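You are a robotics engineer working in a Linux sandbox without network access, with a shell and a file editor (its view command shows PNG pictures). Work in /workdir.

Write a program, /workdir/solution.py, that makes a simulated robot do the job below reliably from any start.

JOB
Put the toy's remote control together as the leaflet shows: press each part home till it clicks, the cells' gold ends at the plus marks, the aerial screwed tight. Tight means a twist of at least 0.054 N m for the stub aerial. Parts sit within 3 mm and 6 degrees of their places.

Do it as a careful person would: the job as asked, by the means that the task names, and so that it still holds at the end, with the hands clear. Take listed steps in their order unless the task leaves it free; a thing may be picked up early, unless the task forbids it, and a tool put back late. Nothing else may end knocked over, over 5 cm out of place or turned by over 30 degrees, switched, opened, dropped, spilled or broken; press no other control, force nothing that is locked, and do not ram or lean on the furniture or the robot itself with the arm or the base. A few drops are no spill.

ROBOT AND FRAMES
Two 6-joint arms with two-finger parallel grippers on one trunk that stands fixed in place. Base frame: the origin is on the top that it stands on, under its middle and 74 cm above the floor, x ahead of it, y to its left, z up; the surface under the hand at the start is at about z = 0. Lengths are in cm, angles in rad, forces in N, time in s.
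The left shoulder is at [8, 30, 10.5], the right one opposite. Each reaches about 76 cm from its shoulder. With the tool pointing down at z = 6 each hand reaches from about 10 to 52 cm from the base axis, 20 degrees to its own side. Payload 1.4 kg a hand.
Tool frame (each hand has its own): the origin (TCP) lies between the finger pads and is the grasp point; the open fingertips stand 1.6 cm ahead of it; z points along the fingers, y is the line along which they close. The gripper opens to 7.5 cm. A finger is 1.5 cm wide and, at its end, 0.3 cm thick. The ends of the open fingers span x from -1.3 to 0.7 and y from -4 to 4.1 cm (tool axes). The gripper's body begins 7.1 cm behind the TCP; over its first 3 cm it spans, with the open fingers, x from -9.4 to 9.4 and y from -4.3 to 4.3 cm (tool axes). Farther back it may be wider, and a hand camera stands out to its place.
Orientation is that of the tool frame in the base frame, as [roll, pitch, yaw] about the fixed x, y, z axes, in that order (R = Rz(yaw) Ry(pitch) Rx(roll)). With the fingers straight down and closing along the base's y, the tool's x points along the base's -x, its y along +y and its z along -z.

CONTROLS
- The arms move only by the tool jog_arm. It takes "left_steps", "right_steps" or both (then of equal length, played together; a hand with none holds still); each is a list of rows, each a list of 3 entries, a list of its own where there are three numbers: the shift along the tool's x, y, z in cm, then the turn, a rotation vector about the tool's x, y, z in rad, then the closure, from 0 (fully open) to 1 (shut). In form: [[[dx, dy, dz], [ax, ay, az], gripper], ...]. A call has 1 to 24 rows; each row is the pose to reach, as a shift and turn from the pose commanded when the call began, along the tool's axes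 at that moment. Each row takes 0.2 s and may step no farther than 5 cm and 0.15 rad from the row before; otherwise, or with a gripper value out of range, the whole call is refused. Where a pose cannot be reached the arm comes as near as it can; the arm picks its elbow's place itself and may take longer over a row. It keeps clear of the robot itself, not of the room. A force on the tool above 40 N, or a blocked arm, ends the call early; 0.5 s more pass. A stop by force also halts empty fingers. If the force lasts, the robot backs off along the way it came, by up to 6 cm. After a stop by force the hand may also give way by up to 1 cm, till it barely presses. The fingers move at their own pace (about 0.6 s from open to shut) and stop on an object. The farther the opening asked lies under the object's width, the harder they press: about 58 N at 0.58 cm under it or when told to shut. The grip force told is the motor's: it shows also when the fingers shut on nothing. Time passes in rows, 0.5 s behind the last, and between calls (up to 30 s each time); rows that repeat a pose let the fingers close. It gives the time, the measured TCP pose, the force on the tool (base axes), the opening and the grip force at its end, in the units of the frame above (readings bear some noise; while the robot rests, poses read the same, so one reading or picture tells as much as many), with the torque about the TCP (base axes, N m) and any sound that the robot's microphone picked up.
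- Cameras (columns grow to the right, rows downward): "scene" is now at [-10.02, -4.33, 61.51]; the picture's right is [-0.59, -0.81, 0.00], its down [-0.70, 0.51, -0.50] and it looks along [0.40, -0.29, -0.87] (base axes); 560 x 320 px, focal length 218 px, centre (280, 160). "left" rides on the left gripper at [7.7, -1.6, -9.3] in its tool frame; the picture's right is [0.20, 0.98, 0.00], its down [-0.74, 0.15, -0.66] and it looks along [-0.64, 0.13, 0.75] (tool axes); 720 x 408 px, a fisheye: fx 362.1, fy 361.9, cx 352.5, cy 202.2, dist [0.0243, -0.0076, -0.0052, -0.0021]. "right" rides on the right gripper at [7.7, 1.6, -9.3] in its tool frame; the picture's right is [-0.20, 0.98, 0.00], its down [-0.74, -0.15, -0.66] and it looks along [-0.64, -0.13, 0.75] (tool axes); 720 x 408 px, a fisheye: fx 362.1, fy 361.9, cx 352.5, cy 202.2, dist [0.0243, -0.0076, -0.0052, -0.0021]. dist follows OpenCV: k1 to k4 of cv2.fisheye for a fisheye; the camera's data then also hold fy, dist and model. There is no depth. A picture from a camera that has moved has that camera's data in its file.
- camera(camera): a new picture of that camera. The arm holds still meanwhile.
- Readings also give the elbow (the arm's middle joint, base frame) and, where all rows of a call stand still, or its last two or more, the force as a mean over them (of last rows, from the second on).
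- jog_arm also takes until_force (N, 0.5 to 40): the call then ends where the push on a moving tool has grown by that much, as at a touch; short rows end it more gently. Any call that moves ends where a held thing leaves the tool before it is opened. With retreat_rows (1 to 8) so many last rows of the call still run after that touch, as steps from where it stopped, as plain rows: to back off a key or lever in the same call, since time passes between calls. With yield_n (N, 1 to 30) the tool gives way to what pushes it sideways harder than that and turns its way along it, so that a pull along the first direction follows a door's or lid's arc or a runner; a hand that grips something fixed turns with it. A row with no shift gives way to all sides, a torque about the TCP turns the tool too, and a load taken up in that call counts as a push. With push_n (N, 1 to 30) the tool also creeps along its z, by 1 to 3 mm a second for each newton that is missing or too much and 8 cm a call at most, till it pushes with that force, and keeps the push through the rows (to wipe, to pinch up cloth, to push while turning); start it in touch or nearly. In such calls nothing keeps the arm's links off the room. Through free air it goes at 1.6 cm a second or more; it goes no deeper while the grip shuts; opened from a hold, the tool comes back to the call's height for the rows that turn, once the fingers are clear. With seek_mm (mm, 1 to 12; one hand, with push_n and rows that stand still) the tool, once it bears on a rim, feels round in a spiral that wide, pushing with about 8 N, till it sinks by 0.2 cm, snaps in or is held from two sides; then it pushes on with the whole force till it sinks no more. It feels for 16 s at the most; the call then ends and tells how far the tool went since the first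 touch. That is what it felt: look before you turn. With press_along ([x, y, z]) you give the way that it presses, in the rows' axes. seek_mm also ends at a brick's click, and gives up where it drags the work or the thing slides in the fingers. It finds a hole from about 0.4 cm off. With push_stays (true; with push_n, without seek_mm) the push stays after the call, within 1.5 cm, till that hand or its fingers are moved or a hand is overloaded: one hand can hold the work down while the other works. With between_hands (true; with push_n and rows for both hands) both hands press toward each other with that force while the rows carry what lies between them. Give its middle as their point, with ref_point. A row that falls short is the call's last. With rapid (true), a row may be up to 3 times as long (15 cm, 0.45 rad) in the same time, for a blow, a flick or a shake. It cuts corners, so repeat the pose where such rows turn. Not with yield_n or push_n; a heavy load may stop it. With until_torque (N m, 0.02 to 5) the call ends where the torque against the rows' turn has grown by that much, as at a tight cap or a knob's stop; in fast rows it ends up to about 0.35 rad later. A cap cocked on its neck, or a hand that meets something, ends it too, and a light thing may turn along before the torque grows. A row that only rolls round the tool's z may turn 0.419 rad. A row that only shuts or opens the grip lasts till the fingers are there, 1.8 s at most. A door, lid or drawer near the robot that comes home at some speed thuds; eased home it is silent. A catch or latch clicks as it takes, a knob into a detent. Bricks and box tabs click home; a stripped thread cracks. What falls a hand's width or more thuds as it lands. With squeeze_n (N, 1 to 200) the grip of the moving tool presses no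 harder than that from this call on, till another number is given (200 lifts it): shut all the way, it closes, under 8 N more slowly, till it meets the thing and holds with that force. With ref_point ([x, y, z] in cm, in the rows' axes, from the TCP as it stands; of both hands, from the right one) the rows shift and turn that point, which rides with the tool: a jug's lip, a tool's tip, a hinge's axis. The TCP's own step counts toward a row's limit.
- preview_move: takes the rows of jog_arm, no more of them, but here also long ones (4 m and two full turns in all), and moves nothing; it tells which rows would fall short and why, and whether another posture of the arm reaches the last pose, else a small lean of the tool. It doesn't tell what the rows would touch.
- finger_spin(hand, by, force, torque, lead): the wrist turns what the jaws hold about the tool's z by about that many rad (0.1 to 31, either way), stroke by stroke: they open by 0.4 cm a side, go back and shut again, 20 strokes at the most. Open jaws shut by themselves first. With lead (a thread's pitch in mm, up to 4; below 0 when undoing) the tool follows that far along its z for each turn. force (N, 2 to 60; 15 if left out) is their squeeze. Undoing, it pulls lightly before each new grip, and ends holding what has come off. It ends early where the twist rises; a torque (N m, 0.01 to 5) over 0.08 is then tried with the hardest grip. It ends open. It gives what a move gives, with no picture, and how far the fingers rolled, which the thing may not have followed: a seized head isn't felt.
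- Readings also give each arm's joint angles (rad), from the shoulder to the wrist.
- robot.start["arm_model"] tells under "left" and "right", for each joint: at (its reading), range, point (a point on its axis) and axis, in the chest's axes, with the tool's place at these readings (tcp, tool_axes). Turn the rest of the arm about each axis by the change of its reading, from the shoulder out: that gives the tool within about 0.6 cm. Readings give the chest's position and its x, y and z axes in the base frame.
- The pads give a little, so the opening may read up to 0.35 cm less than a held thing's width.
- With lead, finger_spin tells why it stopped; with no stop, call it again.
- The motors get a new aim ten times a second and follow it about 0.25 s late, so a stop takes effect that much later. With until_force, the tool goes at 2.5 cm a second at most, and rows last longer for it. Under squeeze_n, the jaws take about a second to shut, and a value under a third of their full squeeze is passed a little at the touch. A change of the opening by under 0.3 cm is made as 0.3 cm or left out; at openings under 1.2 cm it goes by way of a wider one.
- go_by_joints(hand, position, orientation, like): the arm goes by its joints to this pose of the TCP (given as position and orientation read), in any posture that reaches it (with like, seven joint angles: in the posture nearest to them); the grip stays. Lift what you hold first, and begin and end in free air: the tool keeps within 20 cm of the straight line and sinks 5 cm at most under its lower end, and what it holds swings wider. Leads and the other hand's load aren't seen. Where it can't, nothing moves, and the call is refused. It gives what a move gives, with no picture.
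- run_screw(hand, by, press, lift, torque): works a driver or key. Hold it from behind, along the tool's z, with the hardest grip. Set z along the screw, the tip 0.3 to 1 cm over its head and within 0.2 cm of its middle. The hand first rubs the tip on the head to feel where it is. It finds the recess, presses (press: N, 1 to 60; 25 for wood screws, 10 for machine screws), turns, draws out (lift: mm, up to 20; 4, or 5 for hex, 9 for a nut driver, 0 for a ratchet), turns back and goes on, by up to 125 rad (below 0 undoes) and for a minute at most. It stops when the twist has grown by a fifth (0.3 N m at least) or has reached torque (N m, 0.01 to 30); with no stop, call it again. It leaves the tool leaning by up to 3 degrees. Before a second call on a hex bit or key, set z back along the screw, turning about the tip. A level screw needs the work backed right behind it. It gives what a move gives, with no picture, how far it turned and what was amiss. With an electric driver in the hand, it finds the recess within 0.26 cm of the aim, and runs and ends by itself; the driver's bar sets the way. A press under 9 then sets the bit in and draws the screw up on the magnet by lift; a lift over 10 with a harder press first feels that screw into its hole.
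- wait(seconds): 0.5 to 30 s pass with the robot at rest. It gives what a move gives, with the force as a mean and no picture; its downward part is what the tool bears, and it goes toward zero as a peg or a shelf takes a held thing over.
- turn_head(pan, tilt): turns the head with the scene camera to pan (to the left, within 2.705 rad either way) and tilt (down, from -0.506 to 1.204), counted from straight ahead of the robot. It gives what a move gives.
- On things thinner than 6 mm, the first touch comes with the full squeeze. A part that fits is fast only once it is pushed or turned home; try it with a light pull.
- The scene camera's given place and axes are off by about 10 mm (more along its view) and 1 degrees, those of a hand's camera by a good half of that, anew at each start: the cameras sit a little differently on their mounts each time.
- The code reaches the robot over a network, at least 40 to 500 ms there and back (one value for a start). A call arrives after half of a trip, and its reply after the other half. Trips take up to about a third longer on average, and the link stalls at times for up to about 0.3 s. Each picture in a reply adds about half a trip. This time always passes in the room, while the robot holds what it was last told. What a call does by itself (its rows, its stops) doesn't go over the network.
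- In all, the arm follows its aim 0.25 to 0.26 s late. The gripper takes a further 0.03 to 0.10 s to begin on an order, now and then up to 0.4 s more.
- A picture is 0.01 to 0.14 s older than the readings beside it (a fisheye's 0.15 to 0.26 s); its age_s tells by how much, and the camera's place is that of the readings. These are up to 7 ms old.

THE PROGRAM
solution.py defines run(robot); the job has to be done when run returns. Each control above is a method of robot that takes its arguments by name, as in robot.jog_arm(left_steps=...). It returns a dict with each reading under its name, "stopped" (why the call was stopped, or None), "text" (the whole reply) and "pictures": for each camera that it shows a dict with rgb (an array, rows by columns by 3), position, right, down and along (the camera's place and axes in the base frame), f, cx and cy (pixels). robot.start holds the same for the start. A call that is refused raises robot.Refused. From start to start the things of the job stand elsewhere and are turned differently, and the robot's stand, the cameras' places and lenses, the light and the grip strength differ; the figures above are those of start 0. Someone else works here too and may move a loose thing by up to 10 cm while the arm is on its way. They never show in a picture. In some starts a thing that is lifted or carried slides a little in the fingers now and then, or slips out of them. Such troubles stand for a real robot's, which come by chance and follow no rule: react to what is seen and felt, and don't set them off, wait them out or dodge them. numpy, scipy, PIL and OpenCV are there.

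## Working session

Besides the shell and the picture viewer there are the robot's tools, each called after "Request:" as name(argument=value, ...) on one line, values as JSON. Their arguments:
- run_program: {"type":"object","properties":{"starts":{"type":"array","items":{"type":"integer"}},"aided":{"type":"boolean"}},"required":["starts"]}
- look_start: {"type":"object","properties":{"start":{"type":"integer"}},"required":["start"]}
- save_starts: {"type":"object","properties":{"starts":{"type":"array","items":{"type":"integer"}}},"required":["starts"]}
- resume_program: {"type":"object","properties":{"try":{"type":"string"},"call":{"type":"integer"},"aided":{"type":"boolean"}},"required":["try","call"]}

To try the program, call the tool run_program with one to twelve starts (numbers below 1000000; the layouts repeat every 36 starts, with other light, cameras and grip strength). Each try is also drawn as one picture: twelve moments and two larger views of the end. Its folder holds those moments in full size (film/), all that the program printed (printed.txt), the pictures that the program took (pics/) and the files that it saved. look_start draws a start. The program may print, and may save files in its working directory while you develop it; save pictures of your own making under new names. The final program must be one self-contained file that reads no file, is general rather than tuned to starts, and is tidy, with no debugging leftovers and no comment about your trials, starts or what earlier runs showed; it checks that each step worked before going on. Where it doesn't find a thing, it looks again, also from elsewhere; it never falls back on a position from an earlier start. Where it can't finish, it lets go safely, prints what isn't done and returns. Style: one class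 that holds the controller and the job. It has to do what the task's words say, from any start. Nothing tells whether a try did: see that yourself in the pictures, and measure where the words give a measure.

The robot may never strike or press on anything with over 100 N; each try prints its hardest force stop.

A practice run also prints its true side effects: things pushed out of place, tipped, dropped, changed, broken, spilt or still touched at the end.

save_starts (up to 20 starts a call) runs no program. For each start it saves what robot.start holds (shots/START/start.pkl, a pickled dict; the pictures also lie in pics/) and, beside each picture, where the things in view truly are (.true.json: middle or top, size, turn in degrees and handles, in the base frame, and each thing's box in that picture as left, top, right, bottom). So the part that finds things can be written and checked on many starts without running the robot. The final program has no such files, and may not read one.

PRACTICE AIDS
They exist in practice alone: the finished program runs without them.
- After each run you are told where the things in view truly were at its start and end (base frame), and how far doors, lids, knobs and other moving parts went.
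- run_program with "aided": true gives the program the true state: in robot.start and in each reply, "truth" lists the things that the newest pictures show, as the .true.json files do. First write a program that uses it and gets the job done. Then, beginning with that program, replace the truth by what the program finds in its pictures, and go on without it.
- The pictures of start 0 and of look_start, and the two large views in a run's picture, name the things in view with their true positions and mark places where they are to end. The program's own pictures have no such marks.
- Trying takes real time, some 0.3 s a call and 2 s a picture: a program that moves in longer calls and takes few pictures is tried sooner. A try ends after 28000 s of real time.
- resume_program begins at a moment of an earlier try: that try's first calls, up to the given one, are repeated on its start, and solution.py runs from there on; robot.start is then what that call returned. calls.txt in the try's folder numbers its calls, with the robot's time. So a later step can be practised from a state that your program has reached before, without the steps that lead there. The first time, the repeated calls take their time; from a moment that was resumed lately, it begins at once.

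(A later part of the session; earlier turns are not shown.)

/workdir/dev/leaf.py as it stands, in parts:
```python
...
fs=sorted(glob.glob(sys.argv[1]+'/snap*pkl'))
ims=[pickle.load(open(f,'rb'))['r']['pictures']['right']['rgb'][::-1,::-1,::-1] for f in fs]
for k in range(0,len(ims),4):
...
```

Request:
run_program(starts=[0], aided=true)

```text
start 0: the program ran to its end; ended at 196 s after 144 calls; force stops 0; side effects: none; picture: runs/006_start0/film.png
truly, at the start (base frame, cm): remote control case middle [22.7, -13.3, 1.7], turned -19.0 degrees; horn button middle [35.5, -25.3, 0.9], turned -48.0 degrees; battery cell middle [19.0, 7.9, 0.7], turned 19.0 degrees; battery cell middle [29.1, 6.5, 1.3], turned -52.0 degrees; circuit board middle [35.7, 6.9, 2.0], turned -113.0 degrees; lever switch middle [18.0, -26.5, 1.0], turned 47.0 degrees; lever switch middle [29.7, -33.3, 1.0], turned -152.0 degrees; radio module middle [27.1, -43.7, 0.5], turned -19.0 degrees; face cover middle [15.3, -56.9, 0.7], turned 169.0 degrees; lever knob middle [23.8, -23.9, 0.6], turned 22.0 degrees; stub aerial middle [27.4, 3.1, 4.2], turned -113.0 degrees; battery cover middle [42.3, -12.7, 0.6], turned 93.0 degrees; parts rest middle [32.4, 7.3, 0.8], turned -113.0 degrees; remote control leaflet middle [61.1, -8.8, 13.3], turned -91.0 degrees; core pin holder middle [31.0, 61.5, 1.0], turned -90.0 degrees
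truly, at the end (base frame, cm): remote control case middle [22.7, -13.3, 1.7], turned -19.0 degrees; horn button middle [35.5, -25.3, 0.9], turned -48.0 degrees; battery cell middle [19.0, 7.9, 0.7], turned 19.0 degrees; battery cell middle [29.1, 6.5, 1.3], turned -52.0 degrees; circuit board middle [35.7, 6.9, 2.0], turned -113.0 degrees; lever switch middle [18.0, -26.5, 1.0], turned 47.0 degrees; lever switch middle [29.7, -33.3, 1.0], turned -152.0 degrees; radio module middle [27.1, -43.7, 0.5], turned -19.0 degrees; face cover middle [15.3, -56.9, 0.7], turned 169.0 degrees; lever knob middle [15.5, -44.7, 0.6], turned -28.0 degrees; lever knob middle [23.8, -23.9, 0.6], turned 22.0 degrees; stub aerial middle [27.4, 3.1, 4.2], turned -113.0 degrees; battery cover middle [42.3, -12.7, 0.6], turned 93.0 degrees; parts rest middle [32.4, 7.3, 0.8], turned -113.0 degrees; remote control leaflet middle [61.1, -8.8, 13.3], turned -91.0 degrees
2']
right cmd [ 44.06 -12.73   3.34] err [ 0.11 -0.07 -0.36] [-0.09  0.92 -0.25] F [0.8, 0.9, -0.4] open 7.51 t 165.2
  !! None ['hardest press of base, trunk or arm so far: 40 N', 'stops so far: 2']
  !! None ['hardest press of base, trunk or arm so far: 40 N', 'stops so far: 2']
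  !! None ['hardest press of base, trunk or arm so far: 40 N', 'stops so far: 2']
right cmd [ 43.38 -12.96   3.25] err [ 0.13 -0.33  0.36] [ 0.42  0.08 -0.25] F [-0.3, 0.3, 1.3] open 7.51 t 169.0
  !! None ['hardest press of base, trunk or arm so far: 40 N', 'stops so far: 2']
right cmd [ 30. -30.  10.] err [-0.03 -0.27 -0.44] [ 0.02  0.57 -0.32] F [1.5, 0.1, 0.1] open 7.51 t 171.1
skip rest -0.4 0.2
  !! None ['hardest press of base, trunk or arm so far: 40 N', 'stops so far: 2']
  !! None ['hardest press of base, trunk or arm so far: 40 N', 'stops so far: 2']
  !! None ['hardest press of base, trunk or arm so far: 40 N', 'stops so far: 2']
left cmd [27.54  9.04  9.05] err [-0.08 -0.15  0.19] [-0.08  0.03 -0.24] F [-0.2, 0.4, 0.2] open 7.51 t 174.9
  !! None ['hardest press of base, trunk or arm so far: 40 N', 'stops so far: 2']
  !! None ['hardest press of base, trunk or arm so far: 40 N', 'stops so far: 2']
  !! None ['hardest press of base, trunk or arm so far: 40 N', 'stops so far: 2']
left cmd [32.59  8.47  9.54] err [ 0.05 -0.03  0.22] [-0.17 -0.16  0.25] F [0.4, 0.4, 0.3] open 7.51 t 180.1
  !! None ['hardest press of base, trunk or arm so far: 40 N', 'stops so far: 2']
  !! None ['hardest press of base, trunk or arm so far: 40 N', 'stops so far: 2']
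  !! None ['hardest press of base, trunk or arm so far: 40 N', 'stops so far: 2']
left cmd [31.83  6.26  9.54] err [-0.   -0.09  0.19] [-0.06 -0.07 -0.48] F [0.0, -0.1, -0.6] open 7.51 t 187.3
skip board -0.4 0.2
  !! None ['hardest press of base, trunk or arm so far: 40 N', 'stops so far: 2']
  !! None ['hardest press of base, trunk or arm so far: 40 N', 'stops so far: 2']
  !! None ['hardest press of base, trunk or arm so far: 40 N', 'stops so far: 2']
left cmd [31.24 10.14  4.67] err [ 0.08 -0.16  0.14] [-0.37 -0.09  0.21] F [1.1, -0.5, 0.6] open 7.51 t 192.3
skip cell -1.2 0.3
  !! None ['hardest press of base, trunk or arm so far: 40 N', 'stops so far: 2']
  !! None ['hardest press of base, trunk or arm so far: 40 N', 'stops so far: 2']
  !! None ['hardest press of base, trunk or arm so far: 40 N', 'stops so far: 2']
left cmd [19.98  8.05  3.57] err [0.1  0.01 0.4 ] [-0.2  0.   0. ] F [-0.1, -0.3, 1.2] open 7.51 t 196.2
```

```bash
cd /workdir; grep -v "!! None \['hardest" runs/006_start0/printed.txt | cut -c1-330; ls runs/006_start0/*.pkl | xargs -n1 basename | tr '\n' ' '
cat > dev/mont.py <<'EOF'
import pickle,glob,cv2,numpy as np,sys
# mont.py dir out ids [crop x0,y0,x1,y1] [scale] [cols]
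d,out,ids=sys.argv[1:4]
crop=[int(v) for v in sys.argv[4].split(',')] if len(sys.argv)>4 else [0,0,720,408]
sc=float(sys.argv[5]) if len(sys.argv)>5 else 1; cols=int(sys.argv[6]) if len(sys.argv)>6 else 2
ims=[]
for i in ids.split(','):
    f=glob.glob(f'{d}/snap{int(i):03d}*pkl')[0]
    p=list(pickle.load(open(f,'rb'))['r']['pictures'].values())[0]
    im=p['rgb'][crop[1]:crop[3],crop[0]:crop[2],::-1]
    im=(255*(im/255.)**0.65).astype(np.uint8)
    im=cv2.resize(im,None,fx=sc,fy=sc,interpolation=cv2.INTER_CUBIC); cv2.putText(im,i,(4,16),0,0.6,(0,255,255)); ims.append(im)
while len(ims)%cols: ims.append(ims[0]*0)
cv2.imwrite(f'pics/{out}.png',np.vstack([np.hstack(ims[k:k+cols]) for k in range(0,len(ims),cols)]))
EOF
python3 dev/mont.py runs/006_start0 m 0,1,2,3,4,5 100,0,620,300 1.5
```

```text
right cmd [ 23.53 -11.24   5.95] err [0.   0.08 0.09] [ 0.42  0.17 -0.43] F [-0.1, -0.4, 0.7] open 7.51 t 3.7
right cmd [ 22.71 -13.88   5.56] err [-0.01  0.01  0.11] [-0.1  -0.29  0.04] F [0.2, 0.7, 0.3] open 7.51 t 7.5
right cmd [ 22.97 -14.11   5.52] err [0.06 0.24 0.1 ] [0.09 0.08 0.22] F [0.3, 0.2, 0.9] open 7.51 t 13.7
right cmd [ 24.58 -14.12   5.57] err [ 0.08 -0.03  0.17] [-0.11 -0.39 -0.12] F [0.1, 0.2, 1.3] open 7.51 t 17.8
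right cmd [ 22.09 -12.71   5.52] err [-0.01  0.02  0.11] [ 0.2   0.15 -0.25] F [-0.7, 1.1, 0.5] open 7.51 t 25.0
right cmd [ 21.91 -15.93   5.68] err [0.05 0.09 0.31] [-0.06 -0.16 -0.04] F [2.3, -0.5, -1.2] open 7.51 t 30.4
right cmd [20.64 -8.63  4.08] err [0.02 0.09 0.22] [ 0.19  0.03 -0.01] F [0.0, 0.6, 0.1] open 7.51 t 34.9
right cmd [20.52 -9.67  3.66] err [0.01 0.06 0.18] [-0.06 -0.18 -0.11] F [0.1, -0.6, 0.6] open 7.51 t 39.1
right cmd [ 28.21 -11.23   4.08] err [0.02 0.1  0.11] [ 0.41  0.12 -0.07] F [0.7, 0.1, 0.6] open 7.51 t 43.3
right cmd [ 28.08 -12.27   3.66] err [-0.   -0.06  0.24] [ 0.07 -0.34 -0.45] F [-0.3, 0.6, 0.1] open 7.51 t 47.5
right cmd [ 32.66 -34.21   3.21] err [ 0.1  -0.06  0.02] [ 0.35 -0.11  0.22] F [-0.3, -0.3, 0.3] open 7.51 t 52.9
right cmd [ 30.84 -31.12   3.29] err [ 0.15 -0.04  0.12] [-0.41 -0.27 -0.15] F [0.4, 0.5, 0.5] open 7.51 t 58.3
right cmd [ 28.88 -35.62   3.29] err [0.09 0.13 0.17] [ 0.23  0.01 -0.02] F [-0.2, 0.2, 0.9] open 7.51 t 65.7
right cmd [ 31.87 -34.31   3.45] err [ 0.09 -0.05  0.28] [-0.28 -0.08 -0.08] F [-0.3, 0.5, 0.0] open 7.51 t 71.0
skip button 0.15799414896789699 0.3
right cmd [ 35.94 -23.25   3.53] err [ 0.14 -0.13  0.21] [ 0.02 -0.19 -0.27] F [-0.2, -0.1, 0.6] open 7.51 t 76.6
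right cmd [ 35.35 -27.4    3.53] err [0.02 0.1  0.29] [ 0.02 -0.08  0.  ] F [0.5, -0.2, -0.4] open 7.51 t 84.1
right cmd [ 37.87 -25.63   3.35] err [-0.09  0.05  0.05] [-0.2  -0.15 -0.06] F [0.9, 1.1, 0.3] open 7.51 t 89.3
right cmd [ 29.37 -45.72   3.2 ] err [ 0.04 -0.26  0.21] [-0.03  0.02 -0.03] F [0.4, 0.3, 0.8] open 7.51 t 93.9
right cmd [ 28.55 -42.74   3.47] err [-0.03 -0.13  0.12] [-0.3  -0.01 -0.22] F [0.1, -1.7, 0.1] open 7.51 t 99.4
right cmd [ 25.8  -44.86   3.47] err [ 0.16 -0.1   0.01] [-0.07 -0.36  0.16] F [-0.8, 0.3, 0.7] open 7.51 t 106.8
right cmd [ 28.31 -45.27   3.22] err [-0.1   0.04  0.27] [-0.14  0.09 -0.1 ] F [0.5, 0.3, 0.6] open 7.51 t 112.0
right cmd [ 26.79 -23.36   3.3 ] err [-0.02  0.08  0.15] [ 0.1  -0.03 -0.06] F [-0.4, -0.9, 0.4] open 7.51 t 116.9
right cmd [ 23.88 -21.8    3.23] err [ 0.03 -0.11  0.09] [-0.28 -0.27 -0.23] F [0.2, -0.7, 0.7] open 7.51 t 122.3
right cmd [ 24.01 -25.99   3.23] err [-0.09  0.06  0.22] [ 0.29 -0.08  0.21] F [-1.0, -0.4, 0.2] open 7.51 t 129.7
  !! None ["right hand out of reach, approached as far as the arm can: row 12 (row 12: the arm would meet the robot's body; short by 0.7 cm and 0.175 rad)"]
right cmd [ 25.78 -23.92   3.32] err [0.14 0.1  0.04] [ 0.04 -0.28  0.  ] F [-0.5, -0.1, -1.3] open 7.51 t 135.0
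  !! stopped in row 12 (right hand): the arm was blocked (forearm on something outside); the commanded pose is now the measured one ['the right forearm leant on something, up to 38 N', 'hardest press of base, trunk or arm so far: 37 N', 'stops so far: 1', 'stopped in row 12 (right hand): the arm was blocked (forearm on something
  !! None ['the right forearm leant on something, up to 32 N', 'hardest press of base, trunk or arm so far: 37 N', 'stops so far: 1']
right cmd [ 15.85 -59.89   3.4 ] err [1.49 1.42 4.19] [-1.54 -1.03  3.01] F [1.6, 4.9, 2.6] open 7.51 t 140.8
  !! stopped in row 1 (right hand): the arm was blocked (forearm on something outside); the commanded pose is now the measured one ['the right forearm leant on something, up to 41 N', 'hardest press of base, trunk or arm so far: 40 N', 'stops so far: 2', 'stopped in row 1 (right hand): the arm was blocked (forearm on something o
right cmd [ 17.4  -56.98   3.33] err [-0.09 -0.15  0.34] [-0.12  0.38 -0.55] F [0.1, -0.2, 4.0] open 7.47 t 146.2
right cmd [ 13.21 -57.12   3.33] err [-0.16 -0.17  0.17] [-0.09  0.15 -0.2 ] F [-0.9, 0.3, 0.3] open 7.51 t 153.9
right cmd [ 15.29 -58.88   3.42] err [-0.08  0.    0.62] [-0.16  0.12 -0.38] F [-2.2, 2.5, 7.4] open 7.47 t 159.1
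right cmd [ 44.06 -12.73   3.34] err [ 0.11 -0.07 -0.36] [-0.09  0.92 -0.25] F [0.8, 0.9, -0.4] open 7.51 t 165.2
right cmd [ 43.38 -12.96   3.25] err [ 0.13 -0.33  0.36] [ 0.42  0.08 -0.25] F [-0.3, 0.3, 1.3] open 7.51 t 169.0
right cmd [ 30. -30.  10.] err [-0.03 -0.27 -0.44] [ 0.02  0.57 -0.32] F [1.5, 0.1, 0.1] open 7.51 t 171.1
skip rest -0.4 0.2
left cmd [27.54  9.04  9.05] err [-0.08 -0.15  0.19] [-0.08  0.03 -0.24] F [-0.2, 0.4, 0.2] open 7.51 t 174.9
left cmd [32.59  8.47  9.54] err [ 0.05 -0.03  0.22] [-0.17 -0.16  0.25] F [0.4, 0.4, 0.3] open 7.51 t 180.1
left cmd [31.83  6.26  9.54] err [-0.   -0.09  0.19] [-0.06 -0.07 -0.48] F [0.0, -0.1, -0.6] open 7.51 t 187.3
skip board -0.4 0.2
left cmd [31.24 10.14  4.67] err [ 0.08 -0.16  0.14] [-0.37 -0.09  0.21] F [1.1, -0.5, 0.6] open 7.51 t 192.3
skip cell -1.2 0.3
left cmd [19.98  8.05  3.57] err [0.1  0.01 0.4 ] [-0.2  0.   0. ] F [-0.1, -0.3, 1.2] open 7.51 t 196.2
snap000_right_case.pkl snap001_right_case.pkl snap002_right_case.pkl snap003_right_case.pkl snap004_right_case.pkl snap005_right_case.pkl snap006_right_case.pkl snap007_right_case.pkl snap008_right_case.pkl snap009_right_case.pkl snap010_right_switch.pkl snap011_right_switch.pkl snap012_right_switch.pkl snap013_right_switch.pkl snap014_right_button.pkl snap015_right_button.pkl snap016_right_button.pkl snap017_right_module.pkl snap018_right_module.pkl snap019_right_module.pkl snap020_right_module.pkl snap021_right_knob.pkl snap022_right_knob.pkl snap023_right_knob.pkl snap024_right_knob.pkl snap025_right_face.pkl snap026_right_face.pkl snap027_right_face.pkl snap028_right_face.pkl snap029_right_bcover.pkl snap030_right_bcover.pkl snap031_left_rest.pkl snap032_left_rest.pkl snap033_left_rest.pkl snap034_left_board.pkl snap035_left_cell.pkl 
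```

View /workdir/pics/m.png

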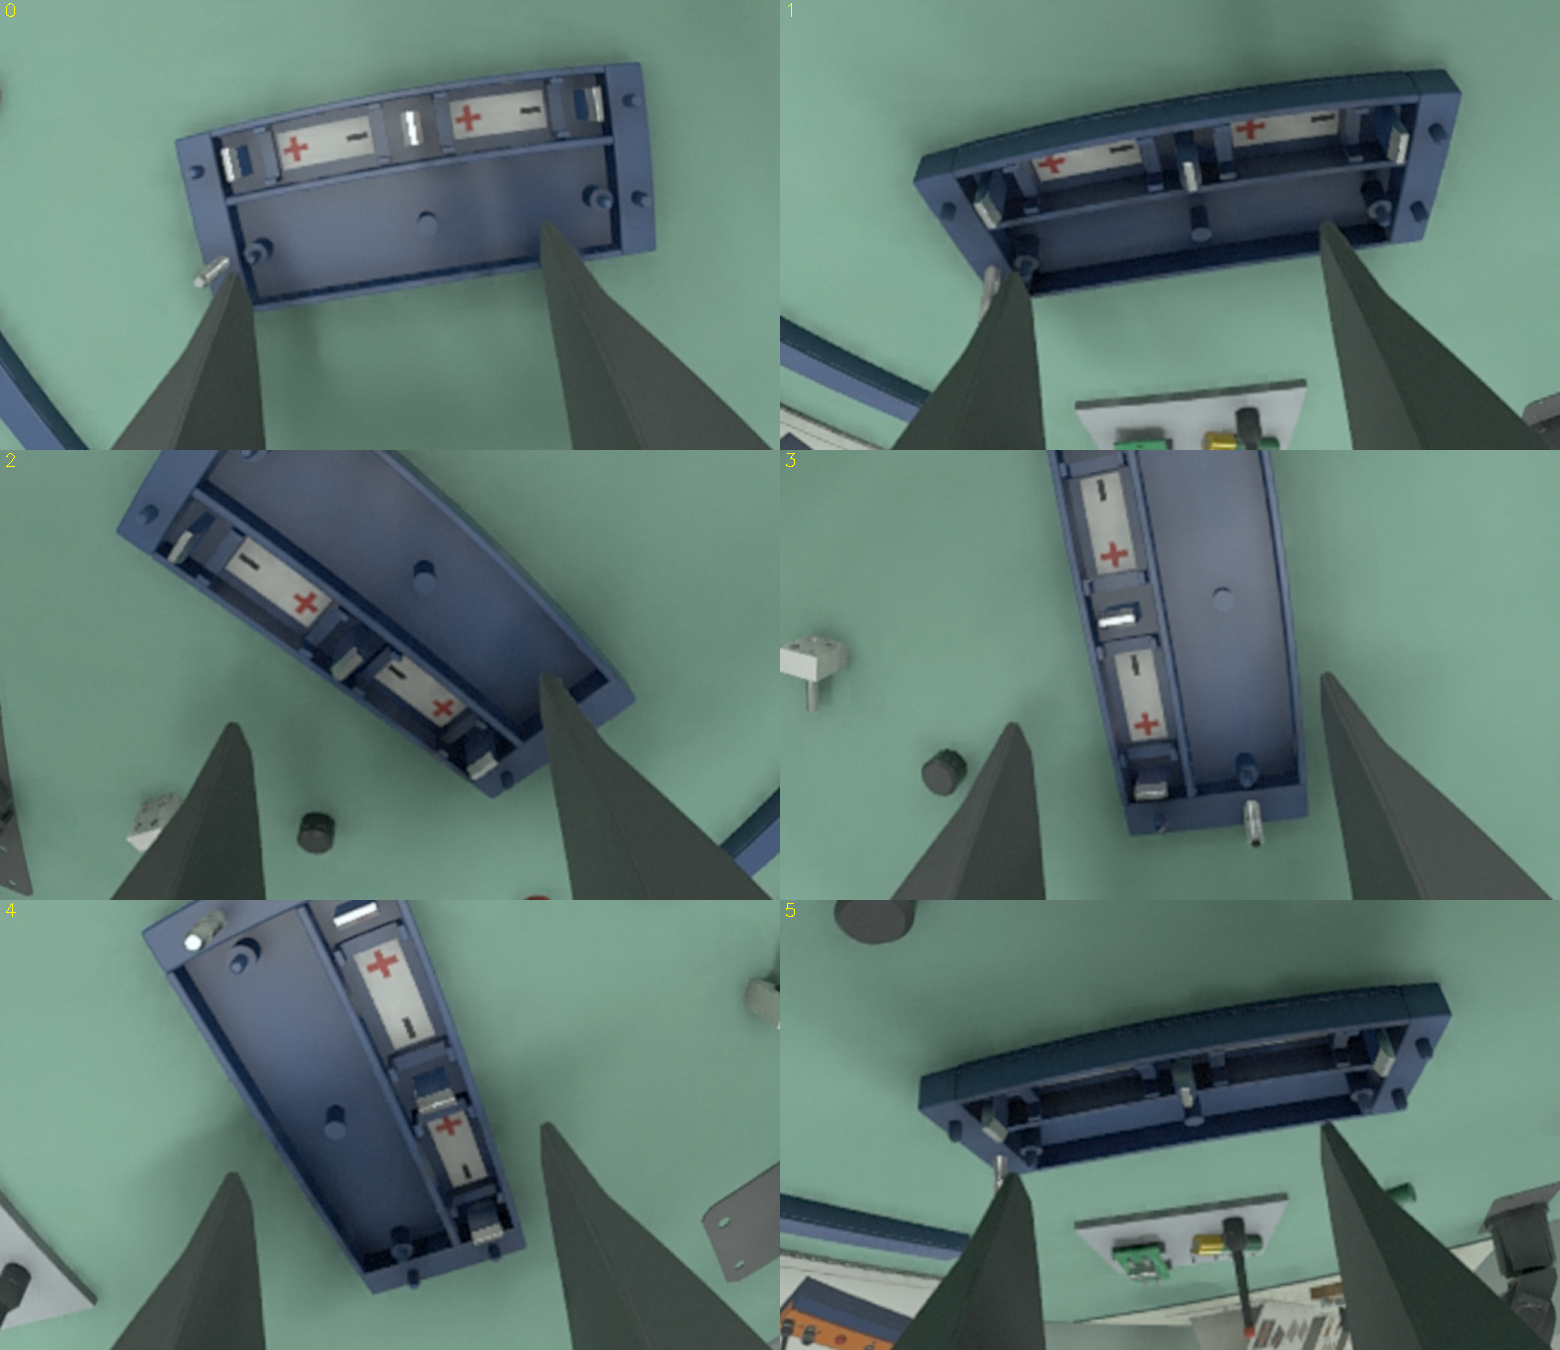

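```bash
cd /workdir; python3 dev/mont.py runs/006_start0 m 10,11,12,13,14,15,16,17,18,19,20,21,22,23,24 280,40,440,180 2.4 4;  python3 dev/mont.py runs/006_start0 m2 6,7,8,9 160,0,560,230 2 2
```

```text
(no output)
```

View /workdir/pics/m.png

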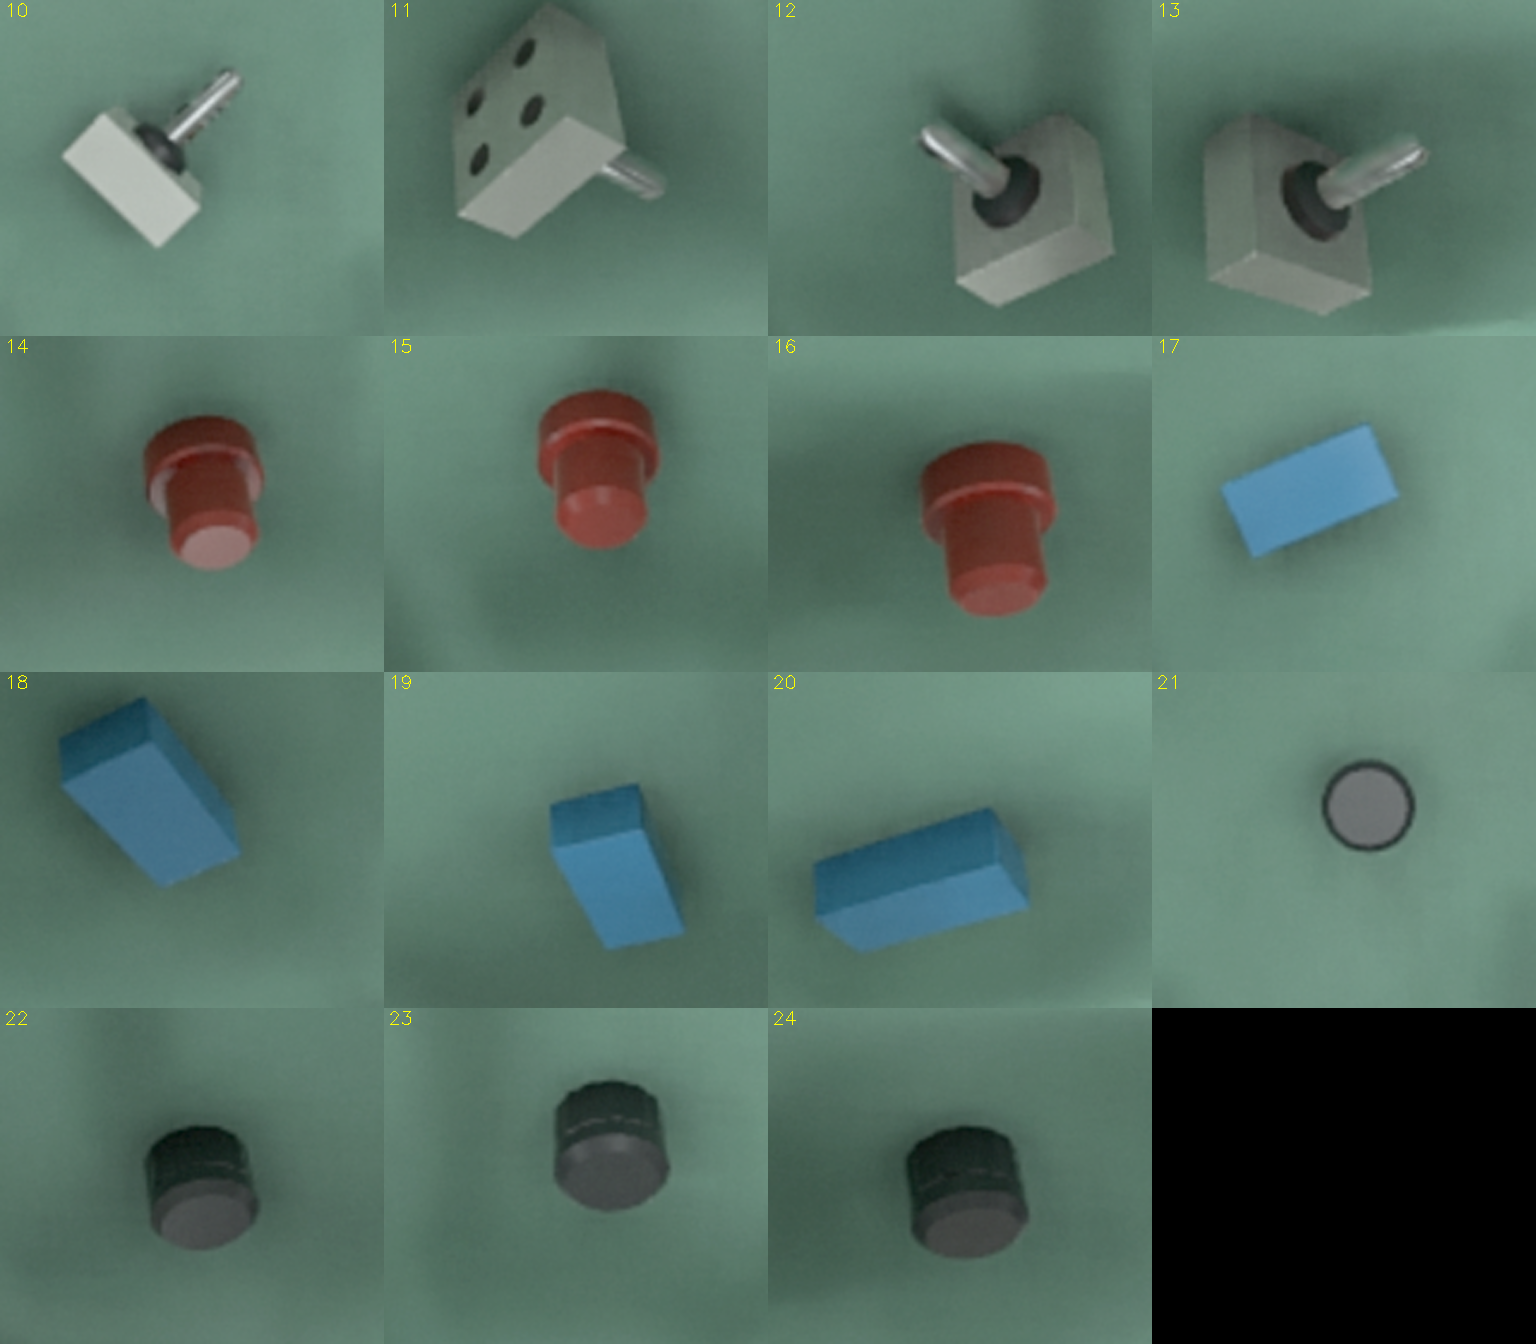

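View /workdir/pics/m2.png

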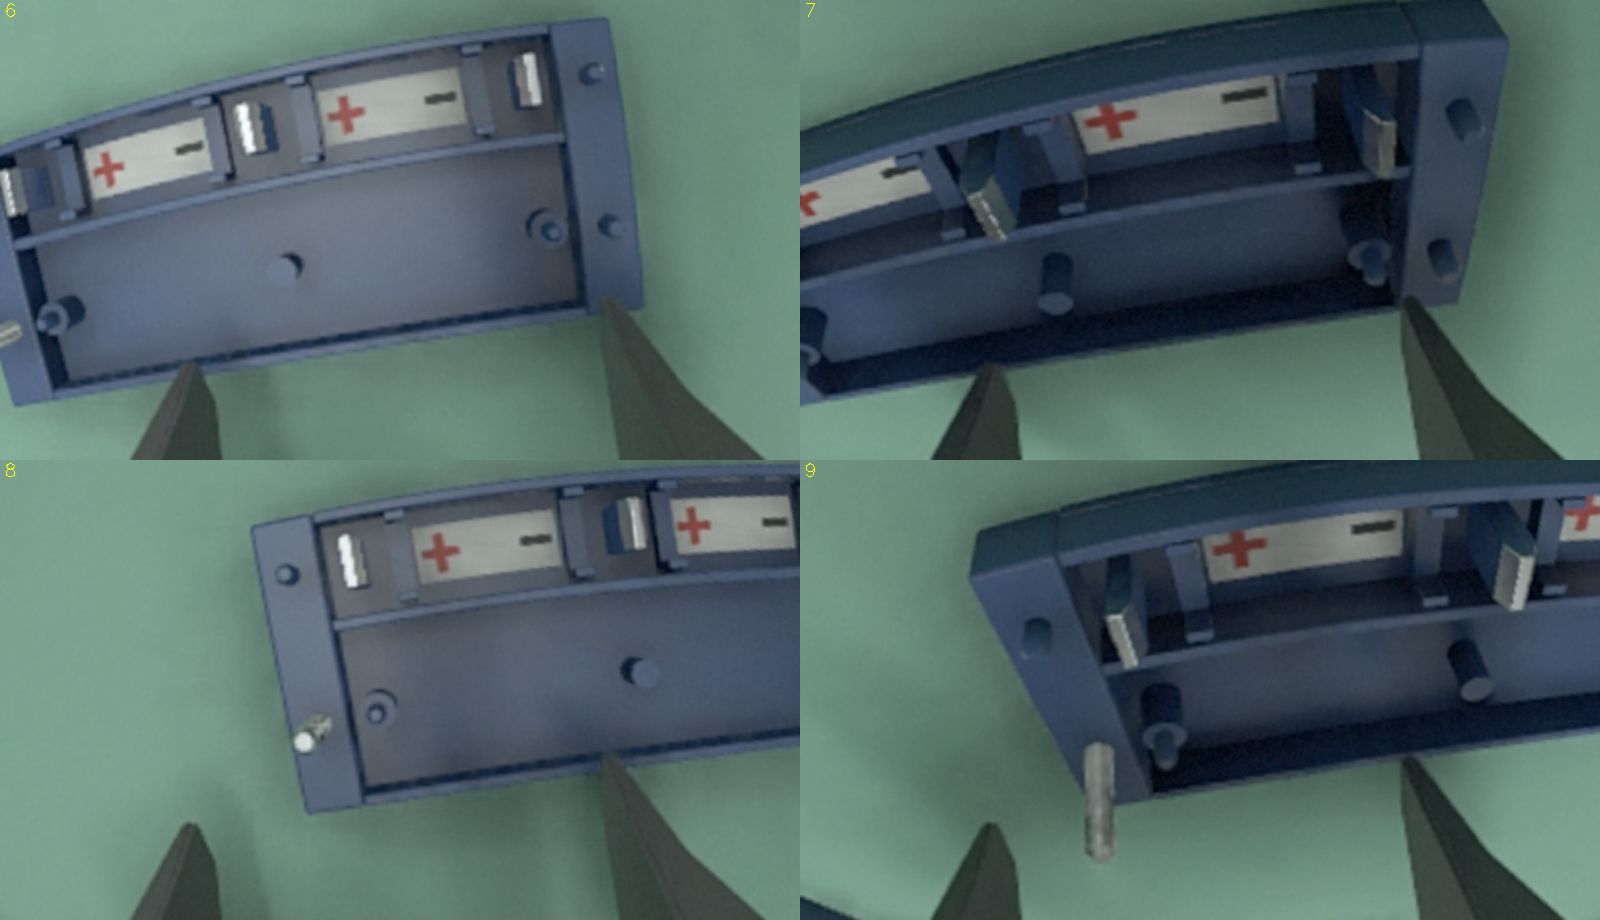

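```bash
cd /workdir; python3 dev/mont.py runs/006_start0 m 25,26,28,29,30,35 120,0,620,260 1.5 2;  python3 dev/mont.py runs/006_start0 m2 31,32,33,34 130,0,590,300 1.7 2
```

```text
(no output)
```

View /workdir/pics/m.png

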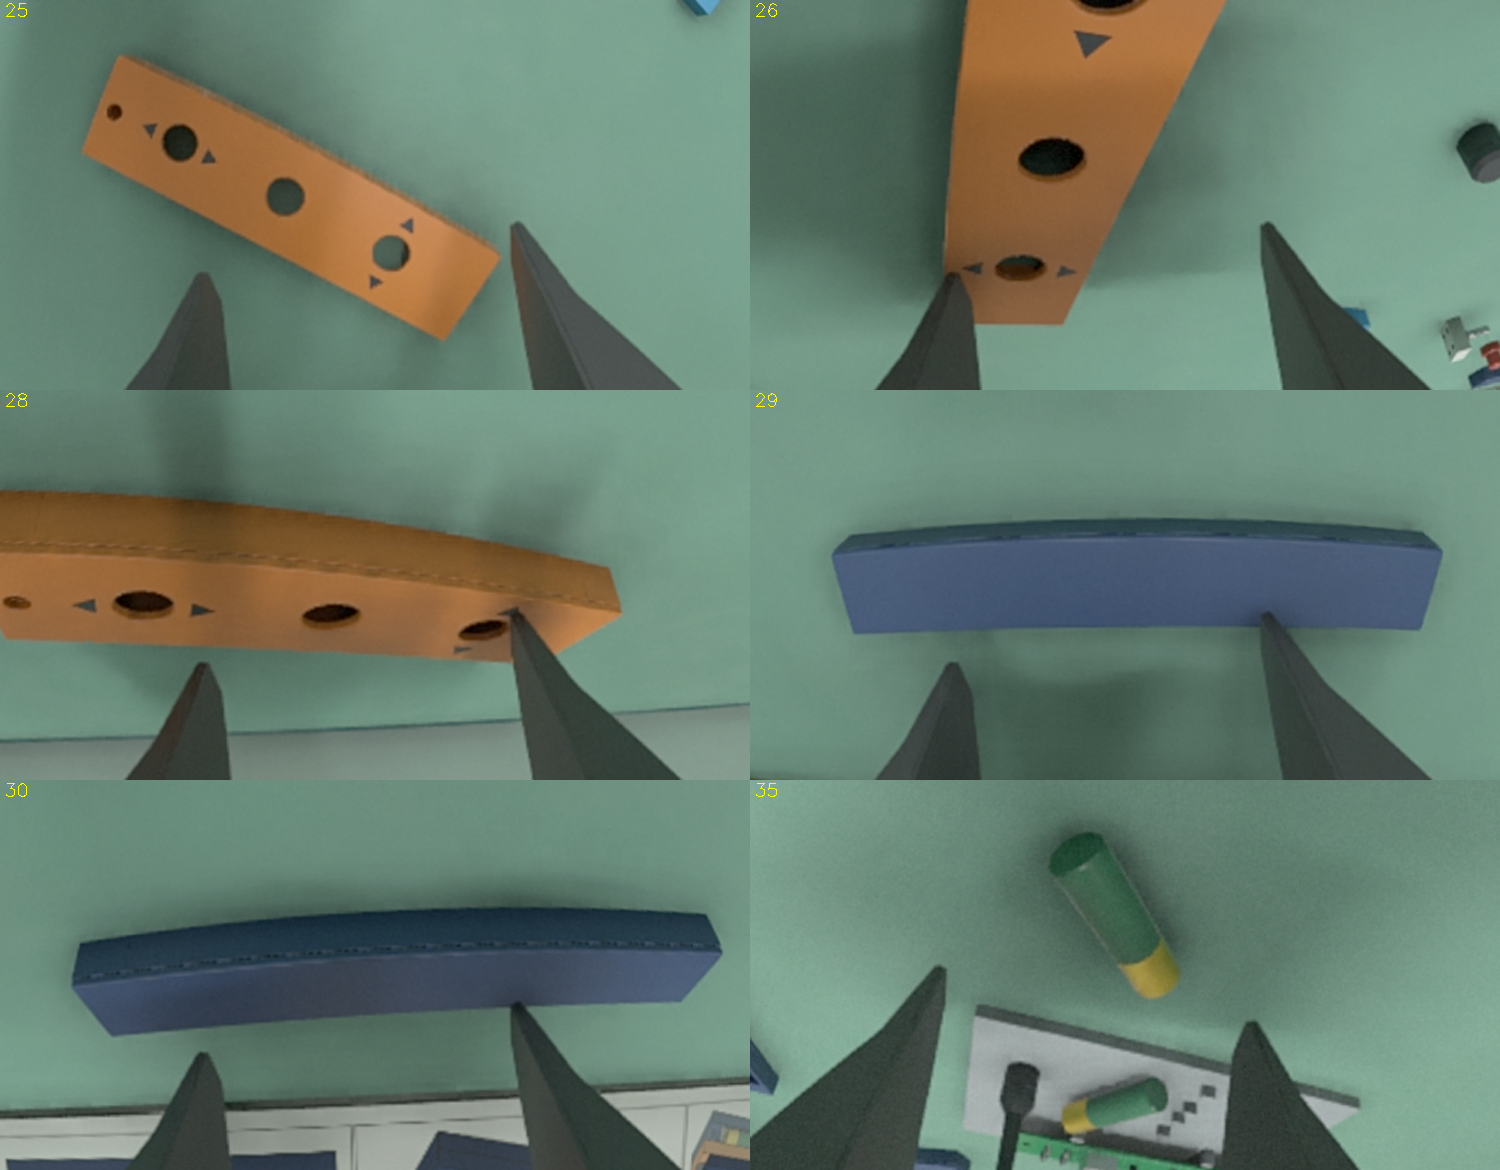

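View /workdir/pics/m2.png

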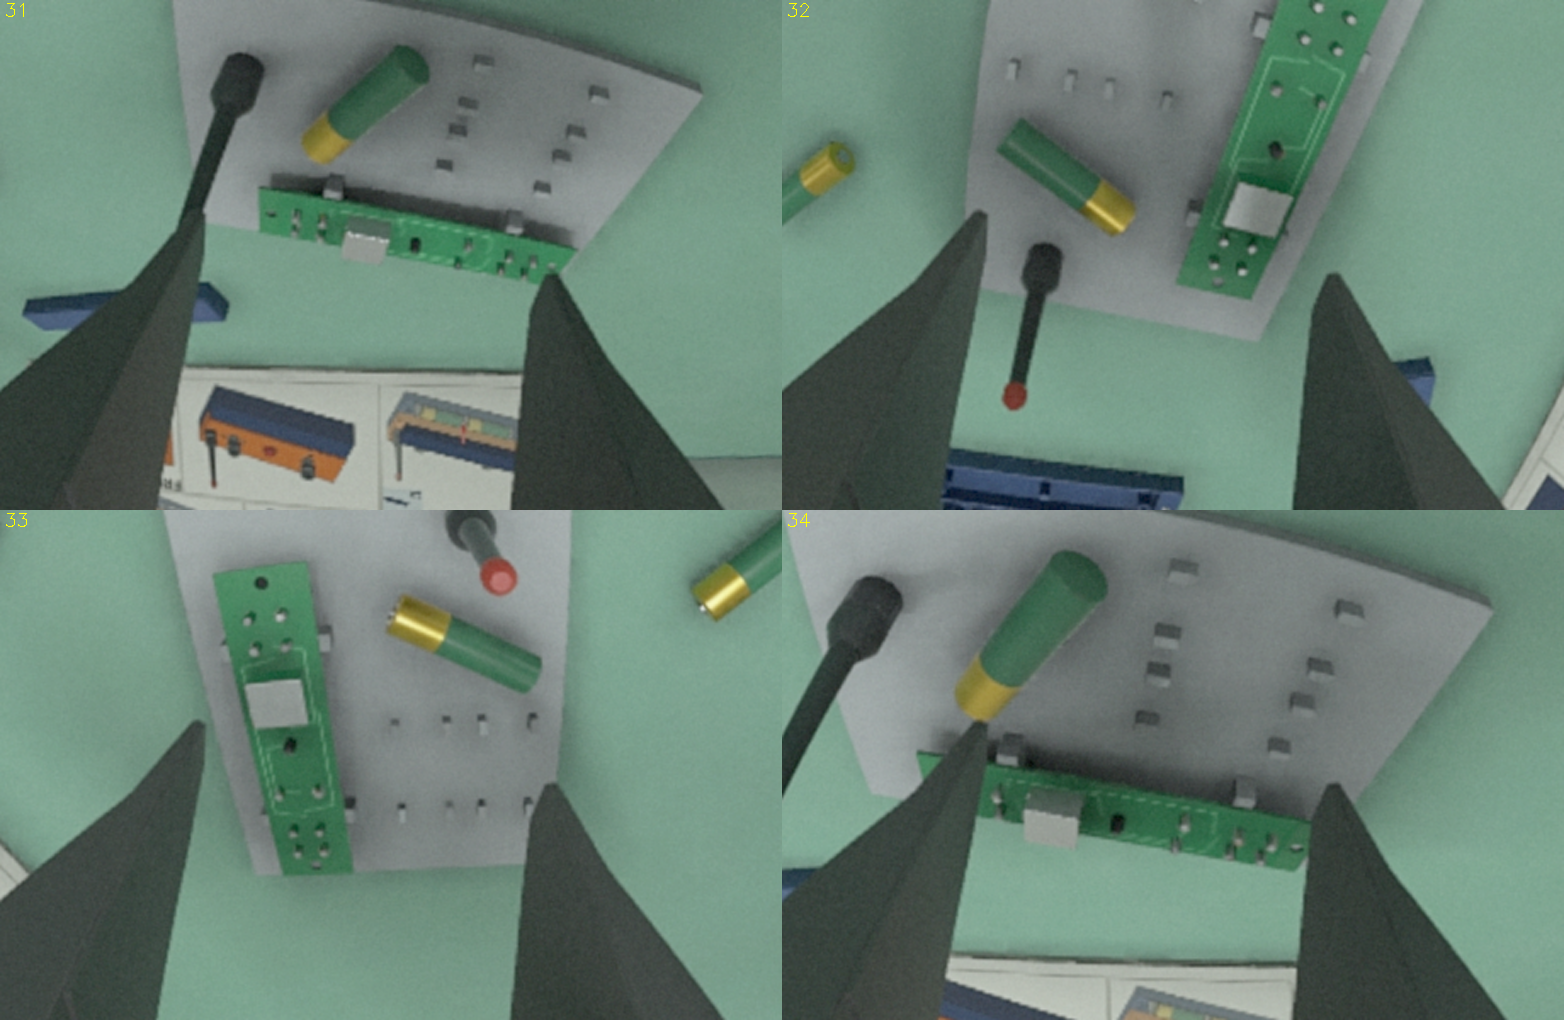

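```bash
cd /workdir; python3 - <<'EOF'
import pickle,cv2,numpy as np
ims=[]
for s in range(36):
    d=pickle.load(open(f'shots/{s}/start.pkl','rb'))
    im=np.ascontiguousarray(d['pictures']['scene']['rgb'][:,:,::-1]); im=cv2.resize(im,(392,224),interpolation=cv2.INTER_AREA); cv2.putText(im,str(s),(4,16),0,0.6,(0,255,255)); ims.append(im)
    if s<36: print(s,d['pictures']['scene']['position'],d['head pan, tilt'],d['pictures']['scene']['f'],d['pictures']['right']['f'],d['pictures']['left']['f'],d['left_position'],d['right_position'])
cv2.imwrite('pics/m.png',np.vstack([np.hstack(ims[k:k+4]) for k in range(0,20,4)]))
cv2.imwrite('pics/m2.png',np.vstack([np.hstack(ims[k:k+4]) for k in range(20,36,4)]))
EOF
```

```text
0 [-10.02  -4.33  61.51] [-0.627, 1.052] 218.5 362.1 362.1 [39.57, 29.67, 10.84] [39.85, -29.68, 11.65]
1 [-8.54 -0.87 61.63] [-0.115, 1.037] 215.6 362.1 362.1 [30.71, 29.73, 17.89] [39.76, -29.67, 11.81]
2 [-8.43  0.75 61.72] [0.099, 1.025] 220.5 362.1 362.1 [39.73, 29.64, 10.98] [39.7, -29.65, 11.82]
3 [-7.82 -1.46 62.49] [-0.176, 0.927] 198.5 362.1 362.1 [39.39, 29.68, 11.18] [39.74, -29.69, 11.78]
4 [-9.3  -2.79 61.4 ] [-0.394, 1.068] 265.6 362.1 362.1 [39.69, 29.64, 10.98] [39.75, -29.67, 11.81]
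5 [-9.26 -1.29 61.06] [-0.19, 1.115] 226.4 362.1 362.1 [39.64, 29.64, 10.95] [39.72, -29.73, 11.79]
6 [-8.3  -1.63 62.  ] [-0.209, 0.988] 231.4 362.1 362.1 [39.72, 29.63, 10.99] [39.69, -29.69, 11.87]
7 [-9.03 -1.51 61.29] [-0.213, 1.084] 260.5 362.1 362.1 [39.69, 29.67, 10.95] [39.81, -29.73, 11.76]
8 [-9.59  2.74 61.15] [0.405, 1.103] 223.8 362.1 362.1 [39.67, 29.68, 10.72] [39.92, -29.69, 11.67]
9 [-8.32  1.81 62.02] [0.232, 0.984] 252.8 362.1 362.1 [39.6, 29.66, 10.87] [39.89, -29.65, 11.62]
10 [-8.62 -0.18 61.51] [-0.024, 1.052] 243.6 362.1 362.1 [39.65, 29.63, 11.79] [39.86, -29.7, 12.54]
11 [-8.75 -1.5  61.53] [-0.206, 1.049] 202.6 362.1 362.1 [39.35, 29.67, 10.95] [39.89, -29.63, 11.72]
12 [-8.32 -0.83 61.84] [-0.106, 1.007] 190.9 362.1 362.1 [39.64, 29.65, 11.03] [39.71, -29.66, 11.82]
13 [-9.3   1.25 61.02] [0.185, 1.122] 229.7 362.1 362.1 [39.66, 29.69, 12.42] [39.94, -29.67, 12.77]
14 [-8.32  0.35 61.81] [0.045, 1.012] 252.0 362.1 362.1 [39.6, 29.62, 10.17] [39.79, -29.66, 11.64]
15 [-9.23 -1.19 61.06] [-0.173, 1.115] 235.6 362.1 362.1 [39.7, 29.63, 11.39] [39.48, -29.75, 12.26]
16 [-8.41  0.97 61.78] [0.127, 1.018] 211.7 362.1 362.1 [39.79, 29.68, 10.66] [39.77, -29.69, 11.8]
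17 [-9.86  1.81 60.7 ] [0.286, 1.169] 198.6 362.1 362.1 [39.64, 29.66, 10.97] [39.72, -29.64, 11.78]
18 [-8.51 -2.29 61.95] [-0.297, 0.995] 242.8 362.1 362.1 [39.84, 29.68, 11.48] [39.68, -29.7, 11.81]
19 [-9.41  0.   60.84] [0.002, 1.148] 193.9 362.1 362.1 [39.72, 29.61, 10.97] [39.72, -29.61, 11.83]
20 [-8.89 -0.33 61.27] [-0.047, 1.086] 209.8 362.1 362.1 [39.81, 29.64, 10.92] [39.78, -29.62, 11.77]
21 [-8.24 -1.43 62.02] [-0.182, 0.986] 191.0 362.1 362.1 [39.68, 29.67, 10.94] [39.68, -29.65, 11.85]
22 [-9.06 -0.31 61.13] [-0.045, 1.107] 230.2 362.1 362.1 [39.79, 29.69, 11.18] [39.85, -29.72, 11.98]
23 [-8.81 -3.   61.91] [-0.396, 0.998] 227.6 362.1 362.1 [39.69, 29.64, 10.99] [39.75, -29.66, 11.82]
24 [-11.44  -7.21  62.76] [-1.005, 0.895] 199.2 362.1 362.1 [39.72, 29.64, 10.99] [39.79, -29.7, 11.79]
25 [-7.810e+00 -4.000e-02  6.236e+01] [-0.005, 0.944] 198.6 362.1 362.1 [39.73, 29.62, 10.94] [39.7, -29.67, 11.79]
26 [-9.02 -4.1  62.25] [-0.531, 0.956] 225.4 362.1 362.1 [39.68, 29.64, 10.7] [39.88, -29.69, 11.66]
27 [-8.73 -2.35 61.75] [-0.312, 1.019] 225.2 362.1 362.1 [39.32, 29.65, 11.13] [39.69, -29.67, 11.82]
28 [-9.83 -3.52 61.26] [-0.518, 1.087] 243.0 362.1 362.1 [29.86, 24.24, 11.73] [39.7, -29.66, 11.87]
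29 [-9.38  1.26 60.96] [0.188, 1.131] 199.4 362.1 362.1 [39.67, 29.7, 10.5] [39.95, -29.64, 13.26]
30 [-9.63 -1.86 60.87] [-0.284, 1.143] 226.4 362.1 362.1 [39.71, 29.68, 11.6] [39.6, -29.7, 12.4]
31 [-8.08 -1.92 62.32] [-0.239, 0.949] 215.4 362.1 362.1 [39.62, 29.66, 10.97] [39.74, -29.69, 11.78]
32 [-9.33 -1.78 61.09] [-0.26, 1.112] 234.3 362.1 362.1 [39.71, 29.69, 11.0] [39.69, -29.67, 11.89]
33 [-9.32 -2.17 61.19] [-0.314, 1.096] 195.6 362.1 362.1 [39.75, 29.72, 10.99] [39.67, -29.64, 11.81]
34 [-9.91 -0.76 60.51] [-0.126, 1.201] 234.5 362.1 362.1 [39.75, 29.64, 10.97] [39.72, -29.64, 11.81]
35 [-8.19  2.97 62.56] [0.365, 0.92] 262.5 362.1 362.1 [39.72, 29.69, 10.88] [39.78, -29.67, 11.69]
```

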